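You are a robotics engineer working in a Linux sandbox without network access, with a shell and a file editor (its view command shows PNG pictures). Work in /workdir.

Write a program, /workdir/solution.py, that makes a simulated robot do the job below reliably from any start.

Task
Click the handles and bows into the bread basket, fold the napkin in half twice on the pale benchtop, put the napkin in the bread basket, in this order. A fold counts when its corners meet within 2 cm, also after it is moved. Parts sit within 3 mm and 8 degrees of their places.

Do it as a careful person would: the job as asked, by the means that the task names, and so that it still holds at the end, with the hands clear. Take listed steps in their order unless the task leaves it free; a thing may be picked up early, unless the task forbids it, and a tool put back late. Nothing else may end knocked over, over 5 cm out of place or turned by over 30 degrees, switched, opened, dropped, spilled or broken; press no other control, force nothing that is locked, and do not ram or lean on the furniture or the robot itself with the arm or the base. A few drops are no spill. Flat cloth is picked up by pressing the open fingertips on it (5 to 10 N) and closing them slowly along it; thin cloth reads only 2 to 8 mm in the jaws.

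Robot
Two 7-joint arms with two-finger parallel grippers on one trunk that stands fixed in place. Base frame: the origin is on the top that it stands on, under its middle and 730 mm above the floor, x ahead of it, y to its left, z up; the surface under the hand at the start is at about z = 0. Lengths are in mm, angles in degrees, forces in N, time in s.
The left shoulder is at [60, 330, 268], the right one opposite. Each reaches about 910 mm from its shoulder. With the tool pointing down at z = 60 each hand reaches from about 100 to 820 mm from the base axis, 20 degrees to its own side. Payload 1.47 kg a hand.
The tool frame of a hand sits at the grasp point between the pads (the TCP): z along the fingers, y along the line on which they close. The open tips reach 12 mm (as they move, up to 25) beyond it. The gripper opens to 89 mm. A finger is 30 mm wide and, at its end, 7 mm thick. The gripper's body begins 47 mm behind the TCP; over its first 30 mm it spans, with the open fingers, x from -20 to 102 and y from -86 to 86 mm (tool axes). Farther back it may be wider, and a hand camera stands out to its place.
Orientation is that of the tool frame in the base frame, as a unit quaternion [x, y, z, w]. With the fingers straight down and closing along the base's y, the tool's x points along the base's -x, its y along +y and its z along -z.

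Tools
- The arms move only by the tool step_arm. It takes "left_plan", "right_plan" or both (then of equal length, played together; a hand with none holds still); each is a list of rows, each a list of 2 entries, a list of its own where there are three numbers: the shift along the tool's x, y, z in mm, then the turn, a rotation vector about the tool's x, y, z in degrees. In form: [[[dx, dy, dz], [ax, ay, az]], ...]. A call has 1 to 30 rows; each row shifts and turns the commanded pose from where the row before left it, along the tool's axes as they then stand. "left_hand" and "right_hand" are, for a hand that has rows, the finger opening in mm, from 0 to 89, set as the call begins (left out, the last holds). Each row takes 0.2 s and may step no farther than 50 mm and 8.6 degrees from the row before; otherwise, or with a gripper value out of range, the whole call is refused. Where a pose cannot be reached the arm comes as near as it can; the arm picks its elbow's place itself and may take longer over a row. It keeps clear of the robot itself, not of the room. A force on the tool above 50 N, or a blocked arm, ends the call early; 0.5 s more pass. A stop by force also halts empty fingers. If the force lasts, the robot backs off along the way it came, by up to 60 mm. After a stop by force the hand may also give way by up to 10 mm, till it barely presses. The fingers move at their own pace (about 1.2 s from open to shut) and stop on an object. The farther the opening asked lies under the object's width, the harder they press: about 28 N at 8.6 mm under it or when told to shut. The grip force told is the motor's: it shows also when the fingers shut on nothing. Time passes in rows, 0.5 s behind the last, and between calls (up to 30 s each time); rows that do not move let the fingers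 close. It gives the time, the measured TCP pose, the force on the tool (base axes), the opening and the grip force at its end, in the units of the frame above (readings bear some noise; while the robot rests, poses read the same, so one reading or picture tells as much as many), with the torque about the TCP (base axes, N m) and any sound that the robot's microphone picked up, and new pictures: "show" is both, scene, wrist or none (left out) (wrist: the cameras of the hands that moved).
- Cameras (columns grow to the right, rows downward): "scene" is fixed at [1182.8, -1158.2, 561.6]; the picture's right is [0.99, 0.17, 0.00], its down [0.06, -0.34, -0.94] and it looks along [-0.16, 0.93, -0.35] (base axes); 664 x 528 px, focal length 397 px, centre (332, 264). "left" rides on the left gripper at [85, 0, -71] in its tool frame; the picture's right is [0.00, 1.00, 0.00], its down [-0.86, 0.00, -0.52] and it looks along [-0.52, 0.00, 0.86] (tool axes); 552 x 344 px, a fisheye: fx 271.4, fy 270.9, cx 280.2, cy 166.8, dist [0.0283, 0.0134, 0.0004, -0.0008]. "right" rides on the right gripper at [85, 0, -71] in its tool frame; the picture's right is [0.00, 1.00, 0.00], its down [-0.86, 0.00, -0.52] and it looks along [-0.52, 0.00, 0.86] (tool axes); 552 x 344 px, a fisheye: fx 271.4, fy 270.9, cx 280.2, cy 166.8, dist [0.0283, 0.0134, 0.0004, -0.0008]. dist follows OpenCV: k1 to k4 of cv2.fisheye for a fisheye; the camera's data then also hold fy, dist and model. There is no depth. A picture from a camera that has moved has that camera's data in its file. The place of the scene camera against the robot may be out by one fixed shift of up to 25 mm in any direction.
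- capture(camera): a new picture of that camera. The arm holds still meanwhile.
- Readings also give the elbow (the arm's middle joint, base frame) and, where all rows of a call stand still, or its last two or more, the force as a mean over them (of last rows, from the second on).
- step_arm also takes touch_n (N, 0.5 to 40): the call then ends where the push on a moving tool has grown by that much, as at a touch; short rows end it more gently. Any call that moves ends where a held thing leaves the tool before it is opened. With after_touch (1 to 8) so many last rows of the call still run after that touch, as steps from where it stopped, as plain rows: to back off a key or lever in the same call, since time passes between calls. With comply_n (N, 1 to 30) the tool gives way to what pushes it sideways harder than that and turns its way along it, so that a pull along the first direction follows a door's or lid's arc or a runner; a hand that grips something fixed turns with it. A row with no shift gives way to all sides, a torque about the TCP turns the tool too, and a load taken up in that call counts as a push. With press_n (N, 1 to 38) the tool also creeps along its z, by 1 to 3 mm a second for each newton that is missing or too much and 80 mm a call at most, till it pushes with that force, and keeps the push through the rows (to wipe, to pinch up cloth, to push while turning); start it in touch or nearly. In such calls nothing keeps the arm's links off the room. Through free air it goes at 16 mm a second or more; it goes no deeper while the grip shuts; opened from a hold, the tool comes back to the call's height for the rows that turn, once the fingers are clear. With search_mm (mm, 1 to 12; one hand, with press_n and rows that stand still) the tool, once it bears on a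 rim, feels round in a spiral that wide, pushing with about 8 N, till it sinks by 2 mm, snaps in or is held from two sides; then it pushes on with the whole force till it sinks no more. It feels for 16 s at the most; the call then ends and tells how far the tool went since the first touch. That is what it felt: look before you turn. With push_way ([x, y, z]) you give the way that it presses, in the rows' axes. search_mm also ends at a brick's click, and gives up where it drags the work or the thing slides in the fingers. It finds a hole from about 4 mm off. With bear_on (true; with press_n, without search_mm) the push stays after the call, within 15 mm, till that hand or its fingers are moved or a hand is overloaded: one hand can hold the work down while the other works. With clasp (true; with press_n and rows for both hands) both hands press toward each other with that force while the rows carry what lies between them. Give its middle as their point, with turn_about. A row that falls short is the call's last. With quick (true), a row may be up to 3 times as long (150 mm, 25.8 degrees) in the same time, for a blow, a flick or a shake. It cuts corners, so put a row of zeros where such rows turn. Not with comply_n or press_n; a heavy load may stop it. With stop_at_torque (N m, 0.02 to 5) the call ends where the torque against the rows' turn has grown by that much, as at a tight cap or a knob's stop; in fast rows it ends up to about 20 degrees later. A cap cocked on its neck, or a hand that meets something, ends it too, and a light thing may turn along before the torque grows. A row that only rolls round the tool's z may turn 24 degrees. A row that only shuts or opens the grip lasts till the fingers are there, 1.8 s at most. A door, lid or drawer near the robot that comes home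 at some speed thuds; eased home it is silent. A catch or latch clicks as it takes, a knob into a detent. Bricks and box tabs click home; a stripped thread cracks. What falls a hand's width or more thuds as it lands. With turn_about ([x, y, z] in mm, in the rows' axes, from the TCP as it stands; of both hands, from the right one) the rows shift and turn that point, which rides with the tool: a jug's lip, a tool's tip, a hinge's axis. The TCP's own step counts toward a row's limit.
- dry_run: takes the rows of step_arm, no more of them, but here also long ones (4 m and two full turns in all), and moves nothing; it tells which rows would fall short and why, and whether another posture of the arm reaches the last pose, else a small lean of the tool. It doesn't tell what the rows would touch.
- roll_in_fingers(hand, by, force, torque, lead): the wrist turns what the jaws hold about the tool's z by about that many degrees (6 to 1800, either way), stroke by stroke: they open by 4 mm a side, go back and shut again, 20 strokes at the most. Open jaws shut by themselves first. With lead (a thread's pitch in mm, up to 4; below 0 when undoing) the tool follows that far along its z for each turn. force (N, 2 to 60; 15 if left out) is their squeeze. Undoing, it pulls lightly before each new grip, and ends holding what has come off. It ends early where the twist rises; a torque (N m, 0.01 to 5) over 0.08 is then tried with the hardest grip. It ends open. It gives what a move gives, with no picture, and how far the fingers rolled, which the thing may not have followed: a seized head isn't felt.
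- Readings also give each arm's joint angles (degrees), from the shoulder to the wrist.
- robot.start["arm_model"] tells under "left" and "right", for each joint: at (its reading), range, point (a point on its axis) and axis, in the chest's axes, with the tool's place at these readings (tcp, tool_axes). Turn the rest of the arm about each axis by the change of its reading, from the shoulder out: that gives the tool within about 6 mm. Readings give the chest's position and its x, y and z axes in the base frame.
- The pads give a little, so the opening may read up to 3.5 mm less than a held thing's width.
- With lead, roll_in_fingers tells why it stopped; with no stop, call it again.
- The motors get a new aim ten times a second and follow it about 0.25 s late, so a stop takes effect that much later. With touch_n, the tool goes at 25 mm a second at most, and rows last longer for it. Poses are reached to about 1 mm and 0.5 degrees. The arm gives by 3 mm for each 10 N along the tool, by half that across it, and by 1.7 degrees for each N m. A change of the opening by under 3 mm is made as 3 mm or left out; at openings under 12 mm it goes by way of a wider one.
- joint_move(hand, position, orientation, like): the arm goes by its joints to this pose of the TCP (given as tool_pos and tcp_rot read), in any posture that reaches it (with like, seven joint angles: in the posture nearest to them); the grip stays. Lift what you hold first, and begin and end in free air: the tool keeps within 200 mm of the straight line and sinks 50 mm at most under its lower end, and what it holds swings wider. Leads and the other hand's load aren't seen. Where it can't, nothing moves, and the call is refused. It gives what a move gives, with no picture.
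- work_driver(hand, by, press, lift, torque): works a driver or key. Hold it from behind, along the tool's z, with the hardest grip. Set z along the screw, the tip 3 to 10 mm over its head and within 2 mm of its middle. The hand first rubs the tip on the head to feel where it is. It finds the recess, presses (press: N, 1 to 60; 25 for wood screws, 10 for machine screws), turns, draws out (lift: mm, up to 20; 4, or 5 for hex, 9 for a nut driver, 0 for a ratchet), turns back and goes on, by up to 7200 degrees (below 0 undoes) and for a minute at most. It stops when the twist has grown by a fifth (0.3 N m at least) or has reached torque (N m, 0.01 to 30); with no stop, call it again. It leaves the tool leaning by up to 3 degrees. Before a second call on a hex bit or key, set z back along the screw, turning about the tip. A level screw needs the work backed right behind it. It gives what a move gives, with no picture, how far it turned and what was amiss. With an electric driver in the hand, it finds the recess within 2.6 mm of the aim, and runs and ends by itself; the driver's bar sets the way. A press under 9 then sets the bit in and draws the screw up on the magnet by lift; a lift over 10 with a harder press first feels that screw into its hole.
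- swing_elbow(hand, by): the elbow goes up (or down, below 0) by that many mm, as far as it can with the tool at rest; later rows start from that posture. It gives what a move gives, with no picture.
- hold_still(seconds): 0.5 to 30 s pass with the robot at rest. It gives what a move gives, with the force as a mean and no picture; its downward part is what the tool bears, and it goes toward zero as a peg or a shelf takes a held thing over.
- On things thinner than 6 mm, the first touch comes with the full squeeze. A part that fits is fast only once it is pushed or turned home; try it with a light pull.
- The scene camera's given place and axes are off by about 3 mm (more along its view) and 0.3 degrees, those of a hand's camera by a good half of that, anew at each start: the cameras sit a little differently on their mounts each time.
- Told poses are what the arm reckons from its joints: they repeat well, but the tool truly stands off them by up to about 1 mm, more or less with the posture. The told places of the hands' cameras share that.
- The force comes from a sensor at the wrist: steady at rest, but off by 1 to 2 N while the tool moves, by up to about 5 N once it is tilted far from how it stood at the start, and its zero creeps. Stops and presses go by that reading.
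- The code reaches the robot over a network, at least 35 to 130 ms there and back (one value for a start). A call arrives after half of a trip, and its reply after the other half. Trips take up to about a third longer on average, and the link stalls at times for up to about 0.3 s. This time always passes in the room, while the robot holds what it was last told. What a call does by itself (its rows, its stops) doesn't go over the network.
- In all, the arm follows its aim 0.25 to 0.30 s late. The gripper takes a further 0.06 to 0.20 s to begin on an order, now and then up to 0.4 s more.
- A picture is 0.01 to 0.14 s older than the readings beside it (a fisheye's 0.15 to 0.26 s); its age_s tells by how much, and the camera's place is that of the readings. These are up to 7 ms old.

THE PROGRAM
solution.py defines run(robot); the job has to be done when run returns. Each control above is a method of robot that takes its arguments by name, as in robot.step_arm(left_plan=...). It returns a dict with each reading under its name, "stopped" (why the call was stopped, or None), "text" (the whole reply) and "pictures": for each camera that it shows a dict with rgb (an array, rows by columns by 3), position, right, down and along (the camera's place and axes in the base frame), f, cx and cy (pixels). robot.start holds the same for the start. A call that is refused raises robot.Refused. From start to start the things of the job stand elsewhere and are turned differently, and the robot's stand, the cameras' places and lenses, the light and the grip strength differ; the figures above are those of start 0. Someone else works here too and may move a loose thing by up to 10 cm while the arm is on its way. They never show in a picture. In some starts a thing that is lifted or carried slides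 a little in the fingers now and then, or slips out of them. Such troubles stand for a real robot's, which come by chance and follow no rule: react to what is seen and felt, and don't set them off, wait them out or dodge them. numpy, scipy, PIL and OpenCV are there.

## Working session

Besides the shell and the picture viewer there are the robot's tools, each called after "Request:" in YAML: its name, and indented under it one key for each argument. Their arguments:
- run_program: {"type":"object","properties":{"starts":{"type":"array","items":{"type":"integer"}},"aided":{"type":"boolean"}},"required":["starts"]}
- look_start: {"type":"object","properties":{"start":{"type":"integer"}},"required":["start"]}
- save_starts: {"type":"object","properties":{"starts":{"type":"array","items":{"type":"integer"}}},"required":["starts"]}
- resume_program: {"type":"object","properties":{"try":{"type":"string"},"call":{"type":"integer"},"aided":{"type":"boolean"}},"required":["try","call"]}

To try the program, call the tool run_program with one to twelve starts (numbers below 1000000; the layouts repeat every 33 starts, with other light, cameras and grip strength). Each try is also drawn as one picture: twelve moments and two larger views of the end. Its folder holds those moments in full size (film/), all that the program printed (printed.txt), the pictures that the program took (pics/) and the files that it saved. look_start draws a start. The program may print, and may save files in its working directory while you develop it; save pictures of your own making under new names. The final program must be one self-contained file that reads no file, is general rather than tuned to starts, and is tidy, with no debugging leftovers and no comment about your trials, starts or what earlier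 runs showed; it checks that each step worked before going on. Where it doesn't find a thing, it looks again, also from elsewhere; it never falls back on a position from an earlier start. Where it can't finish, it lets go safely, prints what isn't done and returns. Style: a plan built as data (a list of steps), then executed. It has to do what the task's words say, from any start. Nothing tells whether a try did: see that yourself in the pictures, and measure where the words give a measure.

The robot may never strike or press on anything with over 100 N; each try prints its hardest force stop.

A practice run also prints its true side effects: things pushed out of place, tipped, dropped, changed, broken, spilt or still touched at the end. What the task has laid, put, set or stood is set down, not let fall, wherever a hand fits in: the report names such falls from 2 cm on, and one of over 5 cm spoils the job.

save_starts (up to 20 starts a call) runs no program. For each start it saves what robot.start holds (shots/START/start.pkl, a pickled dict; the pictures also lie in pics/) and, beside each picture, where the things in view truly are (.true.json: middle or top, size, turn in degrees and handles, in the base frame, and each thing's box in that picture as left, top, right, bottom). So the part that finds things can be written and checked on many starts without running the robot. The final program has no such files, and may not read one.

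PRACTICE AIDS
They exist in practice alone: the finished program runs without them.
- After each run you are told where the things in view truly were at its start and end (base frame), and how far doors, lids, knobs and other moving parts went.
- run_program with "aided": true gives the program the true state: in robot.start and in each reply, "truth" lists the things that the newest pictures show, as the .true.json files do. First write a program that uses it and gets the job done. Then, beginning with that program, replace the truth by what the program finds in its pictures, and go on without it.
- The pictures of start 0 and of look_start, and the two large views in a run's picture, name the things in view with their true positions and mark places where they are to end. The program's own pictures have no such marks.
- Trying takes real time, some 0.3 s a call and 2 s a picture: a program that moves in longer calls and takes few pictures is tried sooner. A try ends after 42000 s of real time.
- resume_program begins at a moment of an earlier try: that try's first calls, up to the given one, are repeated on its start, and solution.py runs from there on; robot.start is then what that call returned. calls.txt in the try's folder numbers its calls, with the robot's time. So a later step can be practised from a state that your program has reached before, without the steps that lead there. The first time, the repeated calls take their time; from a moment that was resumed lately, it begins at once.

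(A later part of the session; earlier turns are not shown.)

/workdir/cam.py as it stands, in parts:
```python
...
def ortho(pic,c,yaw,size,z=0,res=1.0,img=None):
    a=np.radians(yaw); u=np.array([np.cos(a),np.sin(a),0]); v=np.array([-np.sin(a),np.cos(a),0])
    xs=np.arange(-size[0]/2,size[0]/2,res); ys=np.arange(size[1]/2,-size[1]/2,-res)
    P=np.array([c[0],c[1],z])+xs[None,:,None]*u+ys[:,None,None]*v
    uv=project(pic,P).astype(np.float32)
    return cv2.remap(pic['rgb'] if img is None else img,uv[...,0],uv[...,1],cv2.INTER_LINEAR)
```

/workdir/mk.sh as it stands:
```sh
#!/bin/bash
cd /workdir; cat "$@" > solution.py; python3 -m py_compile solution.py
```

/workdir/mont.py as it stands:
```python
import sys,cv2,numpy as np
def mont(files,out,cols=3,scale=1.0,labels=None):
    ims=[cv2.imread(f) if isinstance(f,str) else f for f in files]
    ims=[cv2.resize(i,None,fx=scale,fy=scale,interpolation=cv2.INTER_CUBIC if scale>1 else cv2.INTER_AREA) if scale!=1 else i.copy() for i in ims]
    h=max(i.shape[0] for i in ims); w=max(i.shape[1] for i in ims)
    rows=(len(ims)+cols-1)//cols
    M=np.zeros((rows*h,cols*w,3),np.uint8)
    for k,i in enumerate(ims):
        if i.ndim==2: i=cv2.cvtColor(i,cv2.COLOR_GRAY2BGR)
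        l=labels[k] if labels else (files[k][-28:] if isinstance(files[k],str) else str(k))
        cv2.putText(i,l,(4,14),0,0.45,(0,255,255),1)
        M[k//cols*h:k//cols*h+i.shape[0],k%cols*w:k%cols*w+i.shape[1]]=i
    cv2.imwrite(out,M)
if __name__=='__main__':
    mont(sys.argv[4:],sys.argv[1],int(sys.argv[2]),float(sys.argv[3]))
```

View /workdir/start0/pics/000_scene.png

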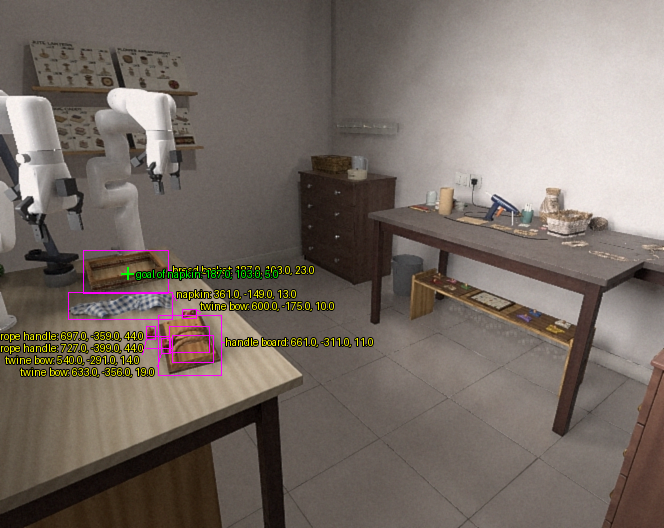

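```bash
cd /workdir && ls runs/014_start2 runs/014_start2/film runs/014_start2/pics; python3 - <<'E'
import json,pickle
d=pickle.load(open('shots/0/start.pkl','rb'))
print(d.keys())
print(d['arm_model'])
for c in ['scene']:
    j=json.load(open(f'shots/0/pics/000_{c}.true.json'))
    for t in j['things']: print(t)
E
```

```text
runs/014_start2:
calls.txt
film
film.png
pics
printed.txt
solution.py

runs/014_start2/film:
00_0s.png
01_7s.png
02_13s.png
03_19s.png
04_25s.png
05_31s.png
06_38s.png
07_44s.png
08_44s.png
09_47s.png
10_54s.png
11_54s.png

runs/014_start2/pics:
000_left.json
000_left.png
000_right.json
000_right.png
000_scene.json
000_scene.png
011_right.json
011_right.png
019_scene.json
019_scene.png
021_scene.json
021_scene.png
024_scene.json
024_scene.png
027_scene.json
027_scene.png
031_right.json
031_right.png
032_right.json
032_right.png
dict_keys(['stopped', 'text', 't', 'left_tool_pos', 'left_tcp_rot', 'left_ft_force', 'left_moment', 'left_opening', 'left_gripper_force', 'left_joint angles', 'left_elbow', 'right_tool_pos', 'right_tcp_rot', 'right_ft_force', 'right_moment', 'right_opening', 'right_gripper_force', 'right_joint angles', 'right_elbow', 'chest position', 'chest axes', 'pictures', 'arm_model'])
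{'left': {'at': [27.25, 6.54, 11.41, 88.71, -1.3, 84.89, -141.3], 'range': [[-175.0, 175.0], [-116.0, 118.0], [-175.0, 175.0], [-3.0, 181.0], [-175.0, 175.0], [-95.0, 178.0], [-175.0, 175.0]], 'point': [[60.0, 330.0, 0.0], [60.0, 330.0, 0.0], [89.7, 314.7, 291.1], [130.4, 282.1, 285.3], [403.1, 65.8, 331.9], [403.1, 65.8, 331.9], [462.4, 18.3, 234.9]], 'axis': [[0.0, 0.0, -1.0], [0.4579, 0.889, 0.0], [-0.1012, 0.0521, -0.9935], [0.6235, 0.7815, -0.0225], [-0.7773, 0.6227, 0.0892], [0.6252, 0.7804, 0.0], [0.0001, -0.0001, 1.0]], 'slides': [False, False, False, False, False, False, False], 'tcp': [462.4, 18.3, 85.1], 'tool_axes': [[-1.0, 0.0, 0.0001], [0.0, 1.0, 0.0001], [-0.0001, 0.0001, -1.0]]}, 'right': {'at': [-62.59, -25.86, 42.03, 118.72, 17.11, 81.45, 153.72], 'range': [[-175.0, 175.0], [-116.0, 118.0], [-175.0, 175.0], [-3.0, 181.0], [-175.0, 175.0], [-95.0, 178.0], [-175.0, 175.0]], 'point': [[60.0, -330.0, 0.0], [60.0, -330.0, 0.0], [1.2, -216.5, 263.7], [48.5, -231.5, 280.7], [372.5, -365.2, 303.2], [372.5, -365.2, 303.2], [440.7, -398.8, 206.2]], 'axis': [[0.0, 0.0, 1.0], [0.8878, 0.4603, 0.0], [-0.2008, 0.3873, 0.8998], [0.3821, 0.8767, -0.2921], [0.8876, -0.4362, -0.1482], [0.4409, 0.8975, -0.0011], [0.0, -0.0012, -1.0]], 'slides': [False, False, False, False, False, False, False], 'tcp': [440.7, -399.0, 56.4], 'tool_axes': [[-1.0, -0.0021, 0.0], [-0.0021, 1.0, -0.0012], [0.0, -0.0012, -1.0]]}}
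{'name': 'rope handle', 'centre': [727.0, -399.0, 44.0], 'size': [14.0, 94.0, 65.0], 'yaw': 127.0, 'tilt': 0, 'foot_top_z': [11.0, 76.0], 'box': [172, 335, 213, 362]}
{'name': 'rope handle', 'centre': [697.0, -359.0, 44.0], 'size': [14.0, 94.0, 65.0], 'yaw': 127.0, 'tilt': 0, 'foot_top_z': [11.0, 76.0], 'box': [169, 326, 209, 352]}
{'name': 'twine bow', 'centre': [600.0, -175.0, 10.0], 'size': [47.0, 21.0, 27.0], 'yaw': -1.0, 'tilt': 52, 'foot_top_z': [-13.0, 33.0], 'box': [182, 309, 196, 318]}
{'name': 'twine bow', 'centre': [540.0, -291.0, 14.0], 'size': [47.0, 21.0, 27.0], 'yaw': -55.0, 'tilt': 180, 'foot_top_z': [0.0, 27.0], 'box': [146, 326, 155, 339]}
{'name': 'twine bow', 'centre': [633.0, -356.0, 19.0], 'size': [47.0, 21.0, 27.0], 'yaw': -54.0, 'tilt': 90, 'foot_top_z': [8.0, 29.0], 'box': [161, 338, 170, 353]}
{'name': 'napkin', 'centre': [361.0, -149.0, 13.0], 'corners': [[473.0, -71.0, 7.0], [192.0, -148.0, 1.0], [242.0, -231.0, 7.0], [512.0, -134.0, 2.0]], 'top_z': 44.0, 'own_corners': [[512.0, -134.0, 2.0], [431.0, -145.0, 1.0], [192.0, -148.0, 1.0], [344.0, -217.0, 1.0]], 'lies_open': 0.29, 'box': [68, 292, 172, 319]}
{'name': 'pale benchtop', 'top': [276.0, -247.0, 0.0], 'size': [1230.0, 800.0], 'yaw': 135.0}
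{'name': 'bread basket', 'top': [187.0, 103.0, 5.0], 'size': [220.0, 220.0], 'yaw': 135.0}
{'name': 'handle board', 'centre': [661.0, -311.0, 11.0], 'size': [260.0, 120.0, 22.0], 'yaw': 127.0, 'tilt': 0, 'foot_top_z': [0.0, 22.0], 'box': [158, 315, 221, 375]}
{'name': 'wound flower pot', 'centre': [283.0, -657.0, 38.0], 'size': [108.0, 105.0, 75.0], 'yaw': 135.0, 'tilt': 0, 'foot_top_z': [0.0, 75.0]}
{'name': 'bread basket', 'centre': [187.0, 103.0, 23.0], 'size': [250.0, 250.0, 46.0], 'yaw': 135.0, 'tilt': 0, 'foot_top_z': [0.0, 46.0], 'box': [83, 250, 168, 293]}
```

```bash
cd /workdir && python3 mont.py v/a.png 3 0.8 runs/014_start2/pics/011_right.png runs/014_start2/pics/031_right.png runs/014_start2/film/04_25s.png runs/014_start2/film/05_31s.png runs/014_start2/film/06_38s.png runs/014_start2/film/08_44s.png; cat runs/014_start2/printed.txt | cut -c1-300
```

```text
   NAPKIN [[493, -195, 1], [420, -237, 1], [177, -321, 1], [419, -439, 74]] open 0.49 top 74.0 sides [ 84.2 257.1 279.  265.2] {}
   NAPKIN [[384, -2, 339], [404, 62, 86], [527, -141, 28], [559, -155, 331]] open 0.09 top 339.0 sides [261.7 244.3 305.  232.6] {}
     ['right hand out of reach, approached as far as the arm can: row 6 (row 6: the arm is stretched; short by 16.0 mm and 0.0 degrees)']
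     ['right hand out of reach, approached as far as the arm can: row 6 (row 6: the arm is stretched; short by 16.0 mm and 0.0 degrees)']
   NAPKIN [[485, 107, 344], [522, 170, 94], [611, -54, 34], [656, -64, 332]] open 0.08 top 344.0 sides [260.5 248.4 301.5 242.1] {}
     ['right hand out of reach, approached as far as the arm can: row 6 (row 6: the arm is stretched; short by 16.0 mm and 0.0 degrees)']
     ['right hand out of reach, approached as far as the arm can: row 6 (row 6: the arm is stretched; short by 16.0 mm and 0.0 degrees)']
   NAPKIN [[273, -106, 34], [381, 117, 11], [615, -76, 3], [453, -274, 16]] open 0.81 top 34.0 sides [248.8 303.4 256.2 246.9] {}
   NAPKIN [[275, -88, 22], [380, 114, 8], [598, -97, 2], [363, -299, 7]] open 0.87 top 25.0 sides [228.1 303.4 309.9 229.1] {}
   NAPKIN [[275, -88, 22], [380, 114, 8], [598, -97, 2], [363, -299, 7]] open 0.87 top 25.0 sides [228.1 303.4 309.9 229.1] {}
```

View /workdir/v/a.png

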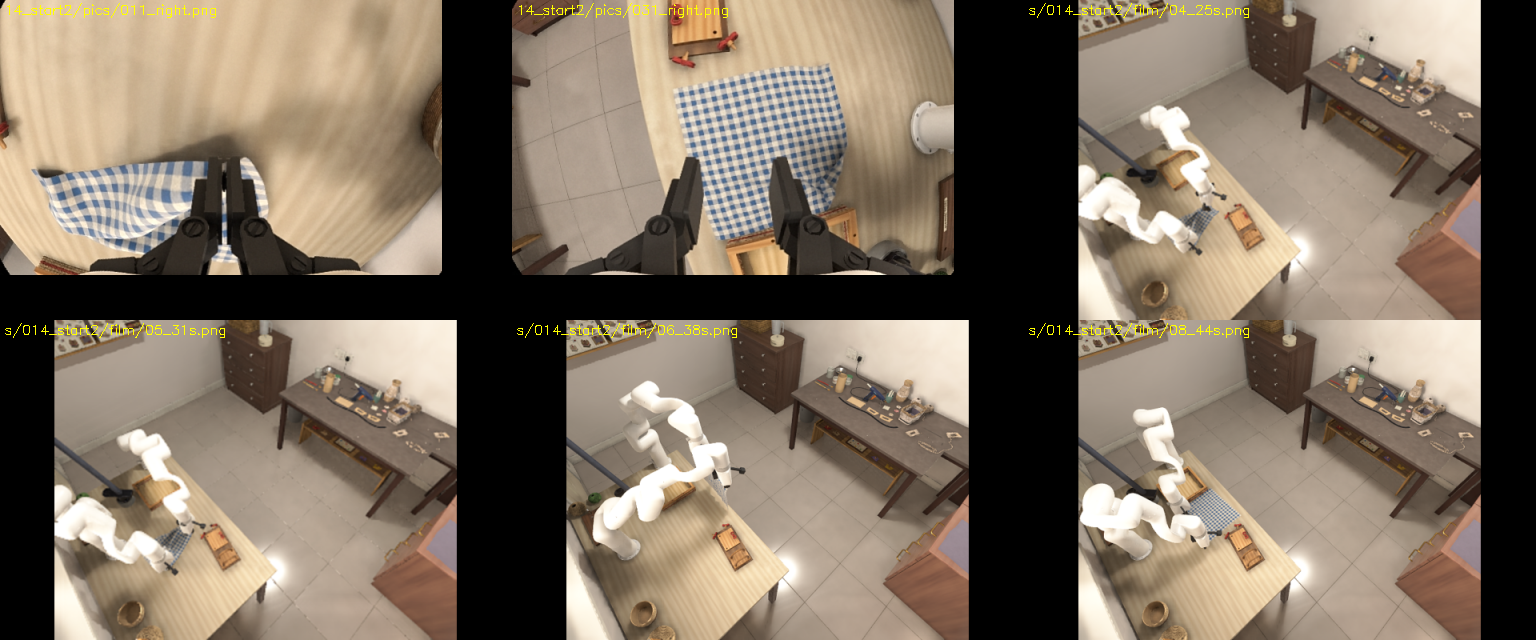

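```bash
cd /workdir && cat > /tmp/nv.py <<'E'
import pickle,glob,sys,numpy as np,cv2
sys.path.insert(0,'/workdir')
from cam import *; from mont import mont
ims=[];lab=[]
for f in sorted(glob.glob('runs/013_start*/log.pkl')):
    L=pickle.load(open(f,'rb'))
    for e in L:
        if e['tag']=='napkin':
            t=[t for t in e['truth'] if t['name']=='napkin'][0]
            c=np.array(t['own_corners']); m=(c[0]+c[2])/2; yaw=np.degrees(np.arctan2(*(c[0]-c[2])[1::-1]))
            im=ortho(e['pic'],m,yaw,(400,240),8,0.8)[...,::-1].copy()
            a=np.radians(yaw);u=np.array([np.cos(a),np.sin(a)]);v=np.array([-u[1],u[0]])
            for i,p in enumerate(c):
                q=(int(((p-m)[:2]@u+200)/.8),int((120-(p-m)[:2]@v)/.8)); cv2.circle(im,q,3,(0,0,255),1); cv2.putText(im,f'{i}:{int(p[2])}',(q[0]+3,q[1]+14),0,.4,(0,0,255),1)
            ims.append(im); lab.append(f[9:-8]); break
mont(ims,'v/a.png',3,1,lab)
E
python3 /tmp/nv.py
```

```text
(no output)
```

View /workdir/v/a.png

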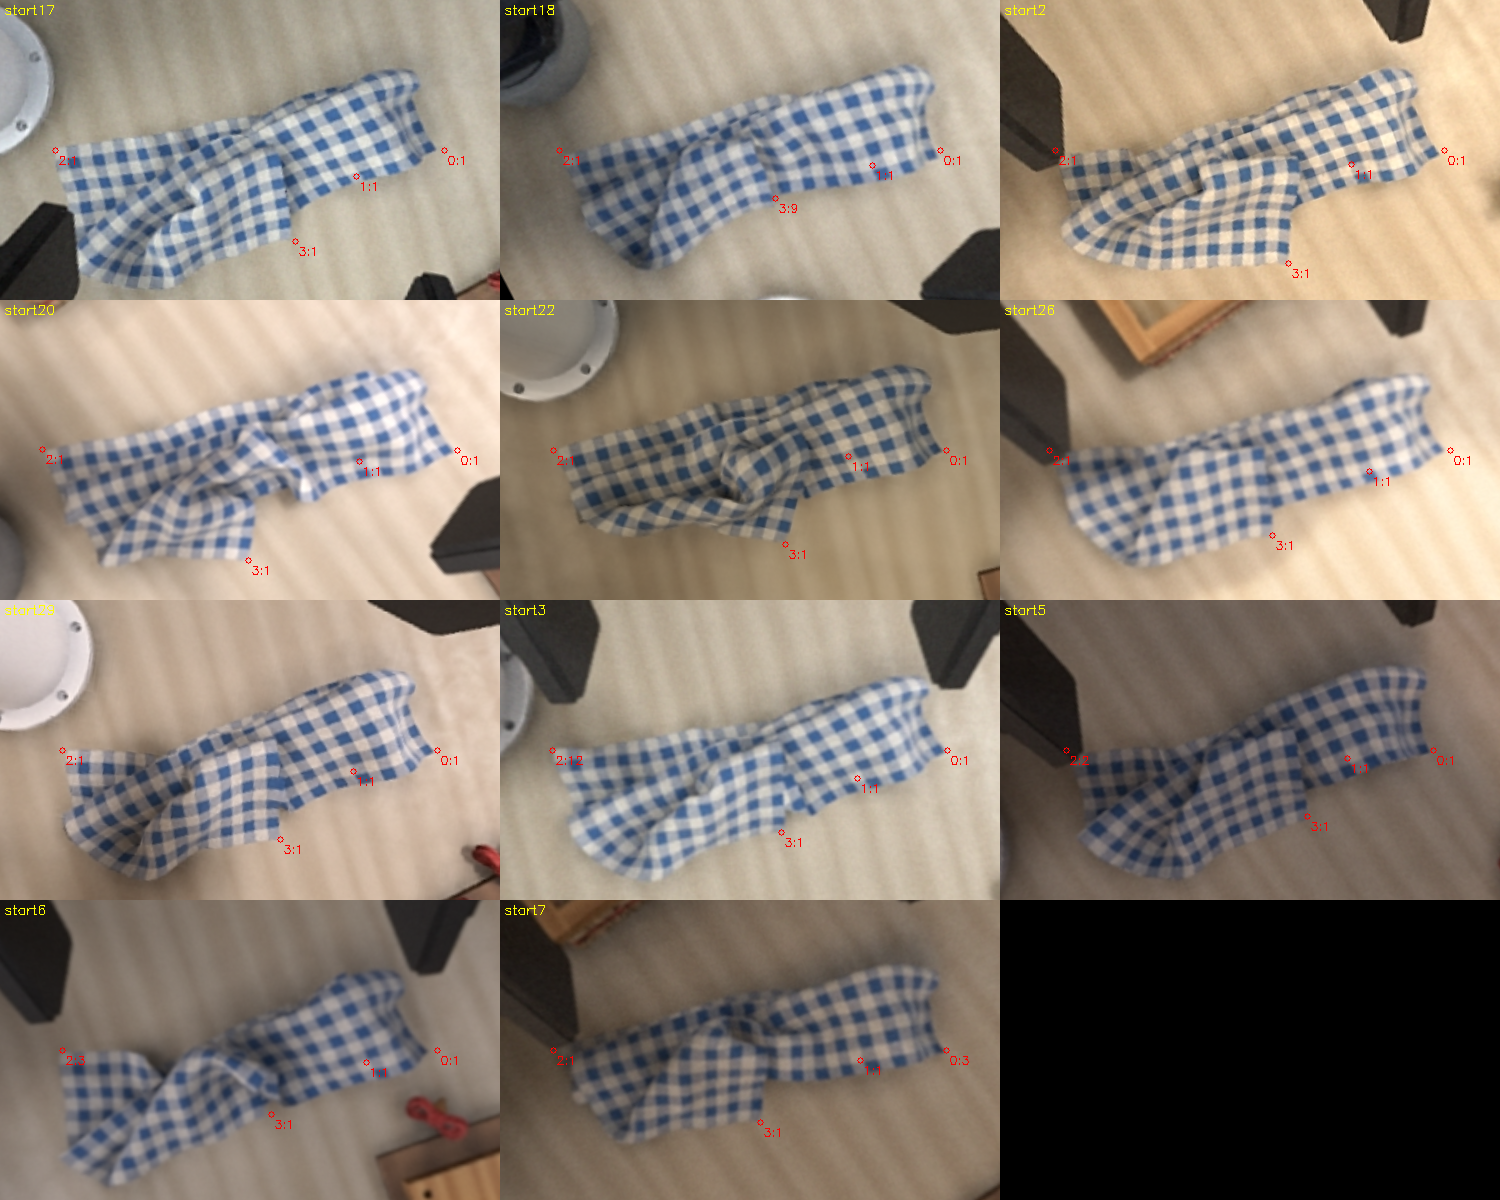

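```bash
cd /workdir && mkdir -p src && cat > src/a_head.py <<'E'
"""Clicks the handles and bows into the bread basket, folds the napkin twice and lays it in.

Lengths are in mm, angles in degrees, forces in N; places are in the robot's base frame.
"""
import itertools
from typing import NamedTuple

import cv2
import numpy as np
from scipy import ndimage, optimize
from scipy.spatial.transform import Rotation

E
cat > src/b_geom.py <<'E'
# ---------------------------------------------------------------- geometry

UP = np.array([0.0, 0.0, 1.0])


class Setback(Exception):
    """A try at a step went wrong; the step may be tried again."""


def unit(v):
    v = np.asarray(v, float)
    return v / (np.linalg.norm(v, axis=-1, keepdims=True) + 1e-12)


def norm(v):
    return np.linalg.norm(v, axis=-1)


def way(yaw):
    """The level unit vector of a heading."""
    return np.array([np.cos(np.radians(yaw)), np.sin(np.radians(yaw)), 0.0])


def heading(v):
    return float(np.degrees(np.arctan2(v[1], v[0])))


def wrap(angle, period=360.0):
    return (angle + period / 2) % period - period / 2


def at_height(p, z):
    return np.array([p[0], p[1], z], float)


def apart(a, b):
    """The level distance between points."""
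    return norm(np.asarray(a)[..., :2] - np.asarray(b)[..., :2])


def turn(vector):
    """The matrix of a rotation vector in degrees."""
    return cv2.Rodrigues(np.radians(np.asarray(vector, float)))[0]


def turn_of(matrix):
    return Rotation.from_matrix(matrix).as_rotvec(degrees=True)


def pointing(yaw, lean=0.0):
    """Tool axes with the fingers down, the camera looking toward yaw and the tips leaning that way."""
    return turn([0, 0, yaw]) @ turn([0, 180 - lean, 0])


class Pose(NamedTuple):
    p: np.ndarray
    R: np.ndarray

    def shifted(self, by):
        return Pose(self.p + by, self.R)

    def lifted_to(self, z):
        return Pose(at_height(self.p, z), self.R)

    def to_base(self, points):
        return self.p + np.asarray(points, float) @ self.R.T

    def to_own(self, points):
        return (np.asarray(points, float) - self.p) @ self.R

    def carrying(self, other):
        """The pose, in the base frame, of what has the pose other in this frame."""
        return Pose(self.to_base(other.p), self.R @ other.R)

    def inverse(self):
        return Pose(-self.p @ self.R, self.R.T)


def level(p, yaw):
    return Pose(np.asarray(p, float), turn([0, 0, yaw]))


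E
cat > src/c_arm.py <<'E'
# ---------------------------------------------------------------- arms

STILL = [[0, 0, 0], [0, 0, 0]]
WIDE = 89                 # the full opening
WRIST = 247               # from the TCP back to the wrist's last bend
TRAVEL_Z = 190            # height of the TCP above which nothing on the bench is in the way
BENCH_DEPTH = 800
WALL_GAP = 105            # what joints keep from the wall behind the bench
PARK_YAW = {"left": 50, "right": -25}


def tip_depth(opening):
    """How far the fingertips reach beyond the TCP."""
    return float(np.interp(opening, [0, 15, 30, 45, 55, 70, 89], [24.6, 25.4, 25, 23.7, 22.1, 18.9, 12.6]))


class Arm:
    """The readings and the kinematics of one arm."""

    def __init__(self, rig, name, model, chest):
        self.rig, self.name, self.parked = rig, name, False
        self.rest, self.limits = np.radians(model["at"]), np.radians(model["range"])
        self.points, self.axes = chest.to_base(model["point"]), unit(model["axis"]) @ chest.R.T
        self.tool = chest.carrying(Pose(model["tcp"], Rotation.from_matrix(np.transpose(model["tool_axes"])).as_matrix()))
        self.base, self.sense = at_height(self.points[0], 0), np.sign(self.axes[0, 2])

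    def read(self, what):
        return self.rig.reply[f"{self.name}_{what}"]

    @property
    def pose(self):
        return Pose(np.array(self.read("tool_pos")), Rotation.from_quat(self.read("tcp_rot")).as_matrix())

    @property
    def opening(self):
        return self.read("opening")

    @property
    def force(self):
        return np.array(self.rig.reply.get(f"{self.name}_mean force") or self.read("ft_force"))

    def chain(self, q):
        """The tool's pose and the joints' points and axes at these joint angles (radians)."""
        R, t, points, axes = np.eye(3), np.zeros(3), np.empty((7, 3)), np.empty((7, 3))
        for i, vector in enumerate(self.axes * (q - self.rest)[:, None]):
            points[i], axes[i] = R @ self.points[i] + t, R @ self.axes[i]
            R = R @ cv2.Rodrigues(vector)[0]
            t = points[i] - R @ self.points[i]
        return Pose(t, R).carrying(self.tool), points, axes

    def solve(self, pose):
        """Joint angles for a pose, with the elbow up; None where it is out of reach."""
        reach = np.radians(heading(pose.p - WRIST * pose.R[:, 2] - self.base))
        roll = wrap(reach + np.pi / 2 - np.radians(heading(pose.R[:, 1])) - np.pi, 2 * np.pi)
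        q = np.array([self.sense * reach, 0.1, 0, 1.8, 0, 1.1, self.sense * roll])
        low, high = self.limits[:, 0] + 0.15, self.limits[:, 1] - 0.15
        low[3], high[3] = 0.6, 2.7
        ease = np.array([1, 1, 0.3, 1, 1, 1, 1])
        for _ in range(18):
            tool, points, axes = self.chain(q)
            error = np.r_[pose.p - tool.p, 200 * cv2.Rodrigues(pose.R @ tool.R.T)[0].ravel()]
            if np.abs(error).max() < 1:
                return q
            J = np.vstack([np.cross(axes, tool.p - points).T, 200 * axes.T]) * ease
            step = ease * (J.T @ np.linalg.solve(J @ J.T + 100 * np.eye(6), error))
            q = np.clip(q + step / max(1, np.abs(step).max() / 0.6), low, high)
        return None

    def strain(self, *poses):
        """How awkward the worst of these poses is; infinite where the arm can't or mustn't take it."""
        worst = 0.0
        for pose in poses:
            q = self.solve(pose)
            if q is None or not self.rig.is_clear(self, q):
                return np.inf
            d = np.degrees(q)
            worst = max(worst, ((d[3] - 98) / 45) ** 4 + (d[4] / 80) ** 2 + (d[6] / 135) ** 4 + (max(0, 35 - d[5]) / 25) ** 2)
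        return worst


class Rig:
    """Moves the two arms and keeps the newest readings."""

    def __init__(self, robot):
        self.robot, self.reply, self.bench = robot, robot.start, None
        chest = Pose(np.array(robot.start["chest position"]), np.transpose(robot.start["chest axes"]))
        self.arms = [Arm(self, name, robot.start["arm_model"][name], chest) for name in ("left", "right")]

    def other(self, arm):
        return self.arms[1 - self.arms.index(arm)]

    def call(self, control, **args):
        try:
            self.reply = getattr(self.robot, control)(**args)
        except self.robot.Refused as refusal:
            raise Setback(f"{control} was refused: {refusal}") from None
        return self.reply

    def is_clear(self, arm, q):
        """Whether a posture keeps off the wall, the arms' feet and the post between them."""
        tool, points, _ = arm.chain(q)
        hand = tool.to_base([[0, 0, 0], [0, 0, -110], [85, 0, -71], [0, 0, -WRIST]])
        links = np.vstack([points[2:5], hand])
        if self.bench is not None and self.bench.to_own(links)[:, 1].max() > BENCH_DEPTH - WALL_GAP:
            return False
        feet = min((apart(hand, each.base) - [100, 135, 115, 135]).min() for each in self.arms)
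        return feet > 0 and (apart(hand, [0, 0]) - [75, 85, 75, 85]).min() > 0

    def rows(self, paths, stride, swing):
        """The rows that take each arm along its poses, all arms in step."""
        plans = {arm: [] for arm in paths}
        now = {arm: arm.pose for arm in paths}
        for goals in zip(*paths.values()):
            legs = {arm: (goal.p - now[arm].p, turn_of(now[arm].R.T @ goal.R)) for arm, goal in zip(paths, goals)}
            count = max(int(max(norm(shift) / stride, norm(spin) / swing)) + 1 for shift, spin in legs.values())
            for (arm, (shift, spin)), goal in zip(legs.items(), goals):
                for i in range(count):
                    own = shift @ now[arm].R @ turn(spin * i / count)
                    plans[arm].append([(own / count).tolist(), (spin / count).tolist()])
                now[arm] = goal
        return plans

    def play(self, plans, opening=None, **options):
        """Runs rows; tells why they were stopped, if they were."""
        for first in range(0, max(map(len, plans.values())), 30):
            args = {f"{arm.name}_plan": rows[first:first + 30] for arm, rows in plans.items()}
            if opening is not None:
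                args.update({f"{arm.name}_hand": float(opening) for arm in plans})
            for arm in plans:
                arm.parked = False
            if self.call("step_arm", **args, **options)["stopped"]:
                break
        return self.reply["stopped"]

    def glide_all(self, paths, stride=35, swing=8, **options):
        plans = self.rows(paths, stride, swing)
        return self.play({arm: rows + [STILL] for arm, rows in plans.items()}, **options)

    def glide(self, arm, *poses, **options):
        return self.glide_all({arm: poses}, **options)

    def reach(self, arm, *poses, **options):
        """Glides through free air and makes sure that the tool arrives."""
        stopped = self.glide(arm, *poses, **options)
        if not stopped and norm(arm.pose.p - poses[-1].p) > 1.2:
            stopped = self.glide(arm, poses[-1])
        if stopped or norm(arm.pose.p - poses[-1].p) > 5:
            raise Setback(f"the {arm.name} hand did not get to its place: {stopped or 'out of reach'}")

    def wait(self, arm, rows=1, **options):
        return self.play({arm: [STILL] * rows}, **options)

    def can_glide(self, paths):
        plans = self.rows(paths, 4000, 360)
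        text = self.robot.dry_run(**{f"{arm.name}_plan": rows for arm, rows in plans.items()})["text"]
        return "fall short" not in text

    def rise(self, arm, z=TRAVEL_Z):
        """Takes the hand straight up, clear of all that stands on the bench."""
        if arm.pose.p[2] < z - 15:
            self.glide(arm, arm.pose.lifted_to(z))

    def swing_to(self, arm, pose):
        """Goes by the joints to a pose in free air."""
        q = arm.solve(pose)
        if q is None:
            raise Setback(f"the {arm.name} hand can't reach {pose.p.round()}")
        self.rise(arm)
        arm.parked = False
        self.call("joint_move", hand=arm.name, position=pose.p.tolist(),
                  orientation=Rotation.from_matrix(pose.R).as_quat().tolist(), like=np.degrees(q).tolist())
        if self.reply["stopped"] or norm(arm.pose.p - pose.p) > 10:
            raise Setback(f"the {arm.name} arm was held up: {self.reply['stopped']}")

    def park(self, arm):
        if not arm.parked:
            yaw = PARK_YAW[arm.name]
            self.swing_to(arm, Pose(arm.base + 400 * way(yaw) + 300 * UP, pointing(yaw + 180)))
            arm.parked = True

    def travel(self, arm, pose, alone=True):
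        """Brings the hand over a pose, at a height where it touches nothing."""
        if alone:
            self.park(self.other(arm))
        self.swing_to(arm, pose.lifted_to(max(pose.p[2], TRAVEL_Z)))


E
cat > dev/dbg.py <<'E'
# ---- dev helpers
import pickle, time
np.set_printoptions(precision=1,suppress=True,linewidth=170)
def extra(l):
    return [x[:200] for x in l['text'].split('\n') if not x.startswith(('left_','right_','t:','chest')) and 'joints allow' not in x and 'stops so far' not in x]
def say(arm,tag=''):
    l=arm.rig.reply
    print(tag,arm.name[0],'t',l['t'],'p',arm.pose.p,'F',arm.force,'o',arm.opening,'g',arm.read('gripper_force'),extra(l) or '')
def true_bench(truth):
    t=[t for t in truth if t['name']=='pale benchtop'][0]
    f=level(t['top'],t['yaw']); return level(f.to_base([0,-400,0]),t['yaw'])
def find(truth,name): return [t for t in truth if t['name']==name]
def true_basket(truth):
    t=[t for t in truth if t['name']=='bread basket' and 'centre' in t][0]
    return level(at_height(t['centre'],0),t['yaw'])
E
cat > dev/m1.py <<'E'
def run(robot):
    rig=Rig(robot); T=robot.start['truth']; rig.bench=true_bench(T)
    L,R=rig.arms
    rig.park(L); rig.park(R)
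    B=Pose(rig.bench.to_base([310,215,0]),rig.bench.R); by=heading(B.R[:,0])
    t0=time.process_time()
    for arm in (R,L):
      for name,loc,ys in [('b',[-70,117.5,60],(90,270)),('b',[0,117.5,60],(90,270)),('b',[70,117.5,60],(90,270)),('h',[-117.5,0,104],(90,270)),('h',[117.5,0,104],(90,270))]:
        out=[]
        for y in ys:
            P=Pose(B.to_base(loc),pointing(by+y))
            s=arm.strain(P,P.lifted_to(TRAVEL_Z))
            r='-'
            if np.isfinite(s):
                try:
                    rig.travel(arm,P); r='ok' if rig.can_glide({arm:[P]}) else 'SHORT'
                except Setback as e: r='REF'
            out.append(f'{y}:{s:.1f} {r}')
        print(arm.name[0],name,loc[:2],out)
    rig.park(L); rig.park(R)
    # elbow drift
    arm=min(rig.arms,key=lambda a:apart(a.base,rig.bench.to_base([-100,150,0])))
    def P(u,v,z,dy=0,lean=0):
        p=rig.bench.to_base([u,v,z]); return Pose(p,pointing(heading(p-arm.base)+180+dy,lean))
    rig.travel(arm,P(0,100,200))
    for a in [(0,100,150),(-200,50,150),(-200,50,150,80),(100,100,150,80),(100,100,300,80),(0,100,150,-80),(0,100,150,-80,-50),(0,100,150,0,-50),(0,100,150,0,20)]:
        p=P(*a); q=arm.solve(p)
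        if not np.isfinite(arm.strain(p)): print(a,'no'); continue
        rig.glide(arm,p); print(a,np.round(arm.read('joint angles')),np.degrees(q).round(),(arm.pose.p-p.p),extra(rig.reply) or '')
E
./mk.sh src/a_head.py src/b_geom.py src/c_arm.py dev/dbg.py dev/m1.py && python3 - <<'E'
import pickle,time,numpy as np
import solution as S
class R: start=pickle.load(open('shots/0/start.pkl','rb'))
rig=S.Rig(R)
t=time.time()
for arm in rig.arms:
  for y in range(0,360,60):
    for lean in (-60,0,25):
        p=S.Pose(arm.base+[480,0,30],S.pointing(y,lean)); q=arm.solve(p); print(arm.name,y,lean,None if q is None else np.degrees(q).round(), round(arm.strain(p),2))
print(time.time()-t)
E
```

```text
left 0 -60 None inf
left 0 0 None inf
left 0 25 [ -1.  18.   4. 146.  16.  -9. 166.] 6.79
left 60 -60 [ -18.   54.    1.   81.   35.   96. -151.] 1.79
left 60 0 [   0.   21.    0.  126.   -0.   33. -120.] 0.79
left 60 25 [  6.  19.  -1. 132. -53.  28. -68.] 0.88
left 120 -60 [ -22.   28.    1.  129.   85.   59. -154.] 3.07
left 120 0 [  0.  21.   0. 126.  -0.  33. -60.] 0.21
left 120 25 [  8.  30.  -1. 111. -23.  58. -37.] 0.09
left 180 -60 [  0.  45.  -0. 150.  -0. -75.   0.] 21.31
left 180 0 [  0.  21.   0. 126.  -0.  33.  -0.] 0.17
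left 180 25 [ 0. 37.  0. 98. -0. 70. -0.] 0.0
left 240 -60 [ 22.  28.  -1. 129. -85.  59. 154.] 3.07
left 240 0 [  0.  21.   0. 126.  -0.  33.  60.] 0.21
left 240 25 [ -8.  30.   1. 111.  23.  58.  37.] 0.09
left 300 -60 [ 18.  54.  -1.  81. -35.  96. 151.] 1.79
left 300 0 [  0.  21.   0. 126.  -0.  33. 120.] 0.79
left 300 25 [ -6.  19.   1. 132.  53.  28.  68.] 0.88
right 0 -60 None inf
right 0 0 None inf
right 0 25 [   1.   18.   -4.  146.  -16.   -9. -166.] 6.79
right 60 -60 [ 18.  54.  -1.  81. -35.  96. 151.] 1.79
right 60 0 [ -0.  21.  -0. 126.  -0.  33. 120.] 0.79
right 60 25 [ -6.  19.   1. 132.  53.  28.  68.] 0.88
right 120 -60 [ 22.  28.  -1. 129. -85.  59. 154.] 3.07
right 120 0 [ -0.  21.  -0. 126.  -0.  33.  60.] 0.21
right 120 25 [ -8.  30.   1. 111.  23.  58.  37.] 0.09
right 180 -60 [ -0.  45.  -0. 150.  -0. -75.   0.] 21.32
right 180 0 [ -0.  21.  -0. 126.  -0.  33.  -0.] 0.17
right 180 25 [-0. 37. -0. 98. -0. 70. -0.] 0.0
right 240 -60 [ -22.   28.    1.  129.   85.   59. -154.] 3.07
right 240 0 [ -0.  21.  -0. 126.  -0.  33. -60.] 0.21
right 240 25 [  8.  30.  -1. 111. -23.  58. -37.] 0.09
right 300 -60 [ -18.   54.    1.   81.   35.   96. -151.] 1.79
right 300 0 [  -0.   21.   -0.  126.   -0.   33. -120.] 0.79
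right 300 25 [  6.  19.  -1. 132. -53.  28. -68.] 0.88
0.08995485305786133
```

Request:
run_program:
  starts: [0,14,17,20]
  aided: true

```text
start 0: the program ran to its end; ended at 68 s after 32 calls; force stops 0; side effects: none; picture: runs/015_start0/film.png
truly, at the start (base frame, mm): rope handle middle [727.0, -399.0, 44.0], turned 127.0 degrees; rope handle middle [697.0, -359.0, 44.0], turned 127.0 degrees; twine bow middle [600.0, -175.0, 10.0], turned -1.0 degrees; twine bow middle [540.0, -291.0, 14.0], turned -55.0 degrees; twine bow middle [633.0, -356.0, 19.0], turned -54.0 degrees; napkin middle [361.0, -149.0, 13.0], its own corners [[512.0, -134.0, 2.0], [431.0, -145.0, 1.0], [192.0, -148.0, 1.0], [344.0, -217.0, 1.0]], 29% lying open; pale benchtop top [276.0, -247.0, 0.0], turned 135.0 degrees; bread basket top [187.0, 103.0, 5.0], turned 135.0 degrees; handle board middle [661.0, -311.0, 11.0], turned 127.0 degrees; wound flower pot middle [283.0, -657.0, 38.0], turned 135.0 degrees; bread basket middle [187.0, 103.0, 23.0], turned 135.0 degrees
truly, at the end (base frame, mm): rope handle middle [727.0, -399.0, 44.0], turned 127.0 degrees; rope handle middle [697.0, -359.0, 44.0], turned 127.0 degrees; twine bow middle [600.0, -175.0, 10.0], turned -1.0 degrees; twine bow middle [540.0, -291.0, 14.0], turned -55.0 degrees; twine bow middle [633.0, -356.0, 19.0], turned -54.0 degrees; napkin middle [361.0, -149.0, 13.0], its own corners [[512.0, -134.0, 2.0], [431.0, -145.0, 1.0], [192.0, -148.0, 1.0], [344.0, -217.0, 1.0]], 29% lying open; pale benchtop top [276.0, -247.0, 0.0], turned 135.0 degrees; bread basket top [187.0, 103.0, 5.0], turned 135.0 degrees; handle board middle [661.0, -311.0, 11.0], turned 127.0 degrees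; bread basket middle [187.0, 103.0, 23.0], turned 135.0 degrees
r b [-70, 117.5] ['90:inf -', '270:inf -']
r b [0, 117.5] ['90:2.2 ok', '270:inf -']
r b [70, 117.5] ['90:1.1 ok', '270:inf -']
r h [-117.5, 0] ['90:0.7 ok', '270:3.0 ok']
r h [117.5, 0] ['90:0.0 REF', '270:1.2 REF']
l b [-70, 117.5] ['90:2.3 ok', '270:1.7 ok']
l b [0, 117.5] ['90:inf -', '270:inf -']
l b [70, 117.5] ['90:inf -', '270:inf -']
l h [-117.5, 0] ['90:1.7 ok', '270:1.5 ok']
l h [117.5, 0] ['90:inf -', '270:inf -']
(0, 100, 150) [ 33.  14.   2. 112.  -0.  54.   0.] [ 35.  14.  -0. 113.  -0.  53.  -0.] [-0.2 -0.8  0.7] 
(-200, 50, 150) [21. 36. -5. 79.  3. 65. -2.] [17. 36. -0. 79. -0. 65. -0.] [ 0.4 -0.7 -0.8] 
(-200, 50, 150, 80) [ 10.  36.  10.  79.  -6.  65. -76.] [ 17.  36.  -0.  79.  -0.  65. -80.] [0.1 0.6 0.3] 
(100, 100, 150, 80) [ 23.  14.  24. 115.  -7.  53. -75.] [ 46.  13.  -0. 115.  -0.  53. -80.] [-0.4 -0.2  0.6] 
(100, 100, 300, 80) [ 22.   7.  26.  98.  -3.  76. -78.] [ 46.   6.  -0.  98.  -0.  76. -80.] [-0.5 -0.2  0. ] 
(0, 100, 150, -80) [ 27.  14.   8. 113.  -3.  53.  82.] [ 35.  14.  -0. 113.  -0.  53.  80.] [ 0.2 -0.5  0.1] 
(0, 100, 150, -80, -50) [ 53.  21.   0. 112. -54.  69. 129.] [ 54.  21.  -1. 112. -54.  69. 129.] [0.5 0.5 0.4] 
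(0, 100, 150, 0, -50) [  31.    6.    3.  129. -175.    5.  175.] [ 35.   9.  -0. 152.  -0. -31.   0.] [-1.3  1.  -1. ] 
(0, 100, 150, 0, 20) [  38.   67.  -16.   29. -166.  -95.  175.] [35. 30. -0. 87. -0. 83. -0.] [-0.6 -3.  -0.1] ['right hand out of reach, approached as far as the arm can: row 9 (row 9: joint 6, 7 at its end (1 is at the shoulder); short by 1.0 mm and 7.0 degrees)']

start 14: the program ran to its end; ended at 71 s after 33 calls; force stops 0; side effects: none; picture: runs/015_start14/film.png
truly, at the start (base frame, mm): rope handle middle [344.0, -665.0, 44.0], turned 103.0 degrees; rope handle middle [332.0, -616.0, 44.0], turned 103.0 degrees; twine bow middle [238.0, -565.0, 14.0], turned -91.0 degrees; twine bow middle [249.0, -427.0, 10.0], turned -38.0 degrees; twine bow middle [326.0, -433.0, 19.0], turned 169.0 degrees; napkin middle [72.0, -180.0, 13.0], its own corners [[213.0, -233.0, 9.0], [148.0, -230.0, 1.0], [-28.0, -67.0, 1.0], [51.0, -247.0, 1.0]], 30% lying open; pale benchtop top [70.0, -220.0, 0.0], turned 90.0 degrees; bread basket top [255.0, 90.0, 5.0], turned 90.0 degrees; bread basket middle [255.0, 90.0, 23.0], turned 90.0 degrees; lantern foot middle [-215.0, -665.0, 83.0], turned 90.0 degrees; handle board middle [319.0, -558.0, 11.0], turned 103.0 degrees
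truly, at the end (base frame, mm): rope handle middle [344.0, -665.0, 44.0], turned 103.0 degrees; rope handle middle [332.0, -616.0, 44.0], turned 103.0 degrees; twine bow middle [238.0, -565.0, 14.0], turned -91.0 degrees; twine bow middle [249.0, -427.0, 10.0], turned -38.0 degrees; twine bow middle [326.0, -433.0, 19.0], turned 169.0 degrees; napkin middle [72.0, -180.0, 13.0], its own corners [[213.0, -233.0, 9.0], [148.0, -230.0, 1.0], [-28.0, -67.0, 1.0], [51.0, -247.0, 1.0]], 30% lying open; pale benchtop top [70.0, -220.0, 0.0], turned 90.0 degrees; bread basket top [255.0, 90.0, 5.0], turned 90.0 degrees; bread basket middle [255.0, 90.0, 23.0], turned 90.0 degrees; handle board middle [319.0, -558.0, 11.0], turned 103.0 degrees
r b [-70, 117.5] ['90:2.2 ok', '270:inf -']
r b [0, 117.5] ['90:0.7 ok', '270:0.9 ok']
r b [70, 117.5] ['90:0.2 REF', '270:0.4 REF']
r h [-117.5, 0] ['90:1.7 ok', '270:2.4 ok']
r h [117.5, 0] ['90:0.1 ok', '270:0.4 ok']
l b [-70, 117.5] ['90:inf -', '270:inf -']
l b [0, 117.5] ['90:inf -', '270:inf -']
l b [70, 117.5] ['90:inf -', '270:inf -']
l h [-117.5, 0] ['90:0.8 ok', '270:1.4 ok']
l h [117.5, 0] ['90:inf -', '270:inf -']
(0, 100, 150) [ 19. -21.   1. 152.   0.  50.  -0.] [ 20. -21.   0. 152.  -0.  50.   0.] [0.4 0.4 0. ] 
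(-200, 50, 150) [  0. -13. -14. 144.  -4.  49.   3.] [-14. -13.   0. 144.  -0.  49.   0.] [ 1.  -0.4 -0.6] 
(-200, 50, 150, 80) [  9. -14. -22. 144.  -7.  49. -75.] [-14. -13.   0. 144.  -0.  49. -80.] [-0.4  0.4  0.7] 
(100, 100, 150, 80) [ 34. -12.   0. 143.   0.  48. -80.] [ 34. -12.   0. 144.  -0.  49. -80.] [0.7 0.5 0.2] 
(100, 100, 300, 80) [ 34. -20.   0. 125.   0.  75. -80.] [ 34. -21.   0. 126.  -0.  75. -80.] [ 0.4 -0.3  0.3] 
(0, 100, 150, -80) [  2. -22.  17. 151.   8.  50.  73.] [ 20. -21.   0. 152.  -0.  50.  80.] [-0.4  0.   0.4] 
(0, 100, 150, -80, -50) [-17. -20.  64. 150. -36.  59. 128.] [ 49.  -8.  -0. 148. -50.  71. 140.] [ 0.1 -0.4  0. ] 
(0, 100, 150, 0, -50) no
(0, 100, 150, 0, 20) [ 11.  -5.   8. 134.   1.  71.  -1.] [ 20.  -5.   0. 134.   0.  71.   0.] [-0.2 -0.5  0.1]

start 17: the program ran to its end; ended at 41 s after 16 calls; force stops 0; side effects: none; picture: runs/015_start17/film.png
truly, at the start (base frame, mm): rope handle middle [399.0, -200.0, 44.0], turned 99.0 degrees; rope handle middle [392.0, -151.0, 44.0], turned 99.0 degrees; twine bow middle [305.0, 10.0, 19.0], turned 176.0 degrees; twine bow middle [409.0, -37.0, 25.0], turned 99.0 degrees; twine bow middle [418.0, 35.0, 19.0], turned 180.0 degrees; napkin middle [253.0, 190.0, 14.0], its own corners [[396.0, 155.0, 1.0], [322.0, 159.0, 1.0], [102.0, 259.0, 1.0], [259.0, 126.0, 1.0]], 31% lying open; pale benchtop top [120.0, 230.0, 0.0], turned 90.0 degrees; bread basket top [305.0, 540.0, 5.0], turned 90.0 degrees; bread basket middle [305.0, 540.0, 23.0], turned 90.0 degrees; handle board middle [382.0, -92.0, 11.0], turned 99.0 degrees
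truly, at the end (base frame, mm): rope handle middle [399.0, -200.0, 44.0], turned 99.0 degrees; rope handle middle [392.0, -151.0, 44.0], turned 99.0 degrees; twine bow middle [305.0, 10.0, 19.0], turned 176.0 degrees; twine bow middle [409.0, -37.0, 25.0], turned 99.0 degrees; twine bow middle [418.0, 35.0, 19.0], turned 180.0 degrees; napkin middle [253.0, 190.0, 14.0], its own corners [[396.0, 155.0, 1.0], [322.0, 159.0, 1.0], [102.0, 259.0, 1.0], [259.0, 126.0, 1.0]], 31% lying open; pale benchtop top [120.0, 230.0, 0.0], turned 90.0 degrees; bread basket top [305.0, 540.0, 5.0], turned 90.0 degrees; bread basket middle [305.0, 540.0, 23.0], turned 90.0 degrees; handle board middle [382.0, -92.0, 11.0], turned 99.0 degrees
r b [-70, 117.5] ['90:inf -', '270:inf -']
r b [0, 117.5] ['90:inf -', '270:inf -']
r b [70, 117.5] ['90:inf -', '270:inf -']
r h [-117.5, 0] ['90:inf -', '270:inf -']
r h [117.5, 0] ['90:inf -', '270:inf -']
l b [-70, 117.5] ['90:inf -', '270:inf -']
l b [0, 117.5] ['90:inf -', '270:inf -']
l b [70, 117.5] ['90:inf -', '270:inf -']
l h [-117.5, 0] ['90:inf -', '270:inf -']
l h [117.5, 0] ['90:0.8 ok', '270:1.5 ok']
(0, 100, 150) [ 15. -12.   0. 144.   0.  48.  -0.] [ 16. -12.  -0. 144.   0.  49.  -0.] [0.2 0.4 0.1] 
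(-200, 50, 150) [ 26.  12.  11. 115.  -3.  53.   2.] [ 36.  12.  -0. 115.   0.  52.  -0.] [-1.1 -0.8  0. ] 
(-200, 50, 150, 80) [ 32.  12.   4. 115.  -1.  52.  81.] [ 36.  12.  -0. 115.   0.  52.  80.] [0.4 0.7 0. ] 
(100, 100, 150, 80) [ 12. -15. -12. 146.  -4.  49.  83.] [ -0. -15.  -0. 146.   0.  49.  80.] [-0.8  0.4  0. ] 
(100, 100, 300, 80) [ 14. -23. -11. 127.  -5.  76.  85.] [ -0. -23.  -0. 128.  -0.  75.  80.] [ 0.3 -1.3  0. ] 
(0, 100, 150, -80) [ 48. -14. -33. 143. -10.  49. -72.] [ 16. -12.  -0. 144.   0.  49. -80.] [ 1.2  1.3 -0.1] 
(0, 100, 150, -80, -50) [  75.  -14.  -83.  142.   42.   60. -130.] [ -10.   -1.    0.  141.   52.   69. -138.] [-0.5 -0.8  0.8] 
(0, 100, 150, 0, -50) no
(0, 100, 150, 0, 20) [ 42.   4. -27. 125.   1.  72.  -2.] [ 16.   3.  -0. 125.  -0.  72.   0.] [ 1.   0.3 -0.3]

start 20: the program ran to its end; ended at 50 s after 21 calls; force stops 0; side effects: none; picture: runs/015_start20/film.png
truly, at the start (base frame, mm): rope handle middle [370.0, -499.0, 44.0], turned 86.0 degrees; rope handle middle [374.0, -449.0, 44.0], turned 86.0 degrees; twine bow middle [415.0, -258.0, 16.0], turned -160.0 degrees; twine bow middle [417.0, -341.0, 25.0], turned 86.0 degrees; twine bow middle [346.0, -246.0, 10.0], turned -64.0 degrees; napkin middle [241.0, -78.0, 14.0], its own corners [[370.0, -173.0, 1.0], [303.0, -131.0, 1.0], [110.0, 34.0, 1.0], [184.0, -138.0, 1.0]], 29% lying open; pale benchtop top [120.0, -70.0, 0.0], turned 90.0 degrees; bread basket top [305.0, 240.0, 5.0], turned 90.0 degrees; bread basket middle [305.0, 240.0, 23.0], turned 90.0 degrees; handle board middle [378.0, -389.0, 11.0], turned 86.0 degrees
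truly, at the end (base frame, mm): rope handle middle [370.0, -499.0, 44.0], turned 86.0 degrees; rope handle middle [374.0, -449.0, 44.0], turned 86.0 degrees; twine bow middle [415.0, -258.0, 16.0], turned -160.0 degrees; twine bow middle [417.0, -341.0, 25.0], turned 86.0 degrees; twine bow middle [346.0, -246.0, 10.0], turned -64.0 degrees; napkin middle [241.0, -78.0, 14.0], its own corners [[370.0, -173.0, 1.0], [303.0, -131.0, 1.0], [110.0, 34.0, 1.0], [184.0, -138.0, 1.0]], 29% lying open; pale benchtop top [120.0, -70.0, 0.0], turned 90.0 degrees; bread basket top [305.0, 240.0, 5.0], turned 90.0 degrees; handle board middle [378.0, -389.0, 11.0], turned 86.0 degrees; bread basket middle [305.0, 240.0, 23.0], turned 90.0 degrees
r b [-70, 117.5] ['90:0.1 ok', '270:0.4 ok']
r b [0, 117.5] ['90:0.1 REF', '270:inf -']
r b [70, 117.5] ['90:inf -', '270:inf -']
r h [-117.5, 0] ['90:0.1 ok', '270:0.6 ok']
r h [117.5, 0] ['90:inf -', '270:inf -']
l b [-70, 117.5] ['90:inf -', '270:inf -']
l b [0, 117.5] ['90:inf -', '270:inf -']
l b [70, 117.5] ['90:inf -', '270:inf -']
l h [-117.5, 0] ['90:inf -', '270:inf -']
l h [117.5, 0] ['90:inf -', '270:inf -']
(0, 100, 150) [ 32.   1.   4. 130.  -0.  50.  -0.] [ 36.   1.   0. 130.   0.  50.   0.] [0.2 0.1 0.2] 
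(-200, 50, 150) [ 17.  -4.  -9. 136.  -1.  48.   1.] [  8.  -4.   0. 136.   0.  49.   0.] [ 0.   0.2 -0.6] 
(-200, 50, 150, 80) [ 19.  -4. -11. 136.  -1.  49. -79.] [  8.  -4.   0. 136.   0.  49. -80.] [0.4 0.2 0.2] 
(100, 100, 150, 80) [ 43.  12.   2. 115.  -0.  53. -80.] [ 45.  12.   0. 115.  -0.  53. -80.] [ 0.5 -0.1  2.3] 
(100, 100, 300, 80) [ 42.   6.   4.  98.  -0.  76. -80.] [ 45.   6.   0.  98.  -0.  76. -80.] [ 0.1 -0.4 -0.2] 
(0, 100, 150, -80) [ 37.   1.  -1. 130.  -1.  50.  81.] [ 36.   1.   0. 129.   0.  50.  80.] [-0.5  0.6  0.2] 
(0, 100, 150, -80, -50) [ 50.  10.   8. 128. -55.  69. 134.] [ 58.  10.  -1. 128. -54.  68. 134.] [ 0.6 -0.5  0.3] 
(0, 100, 150, 0, -50) no
(0, 100, 150, 0, 20) [ 37.  16.  -1. 109.   0.  76.   0.] [ 36.  16.   0. 109.   0.  76.   0.] [ 0.1 -0.3 -0.1]
```

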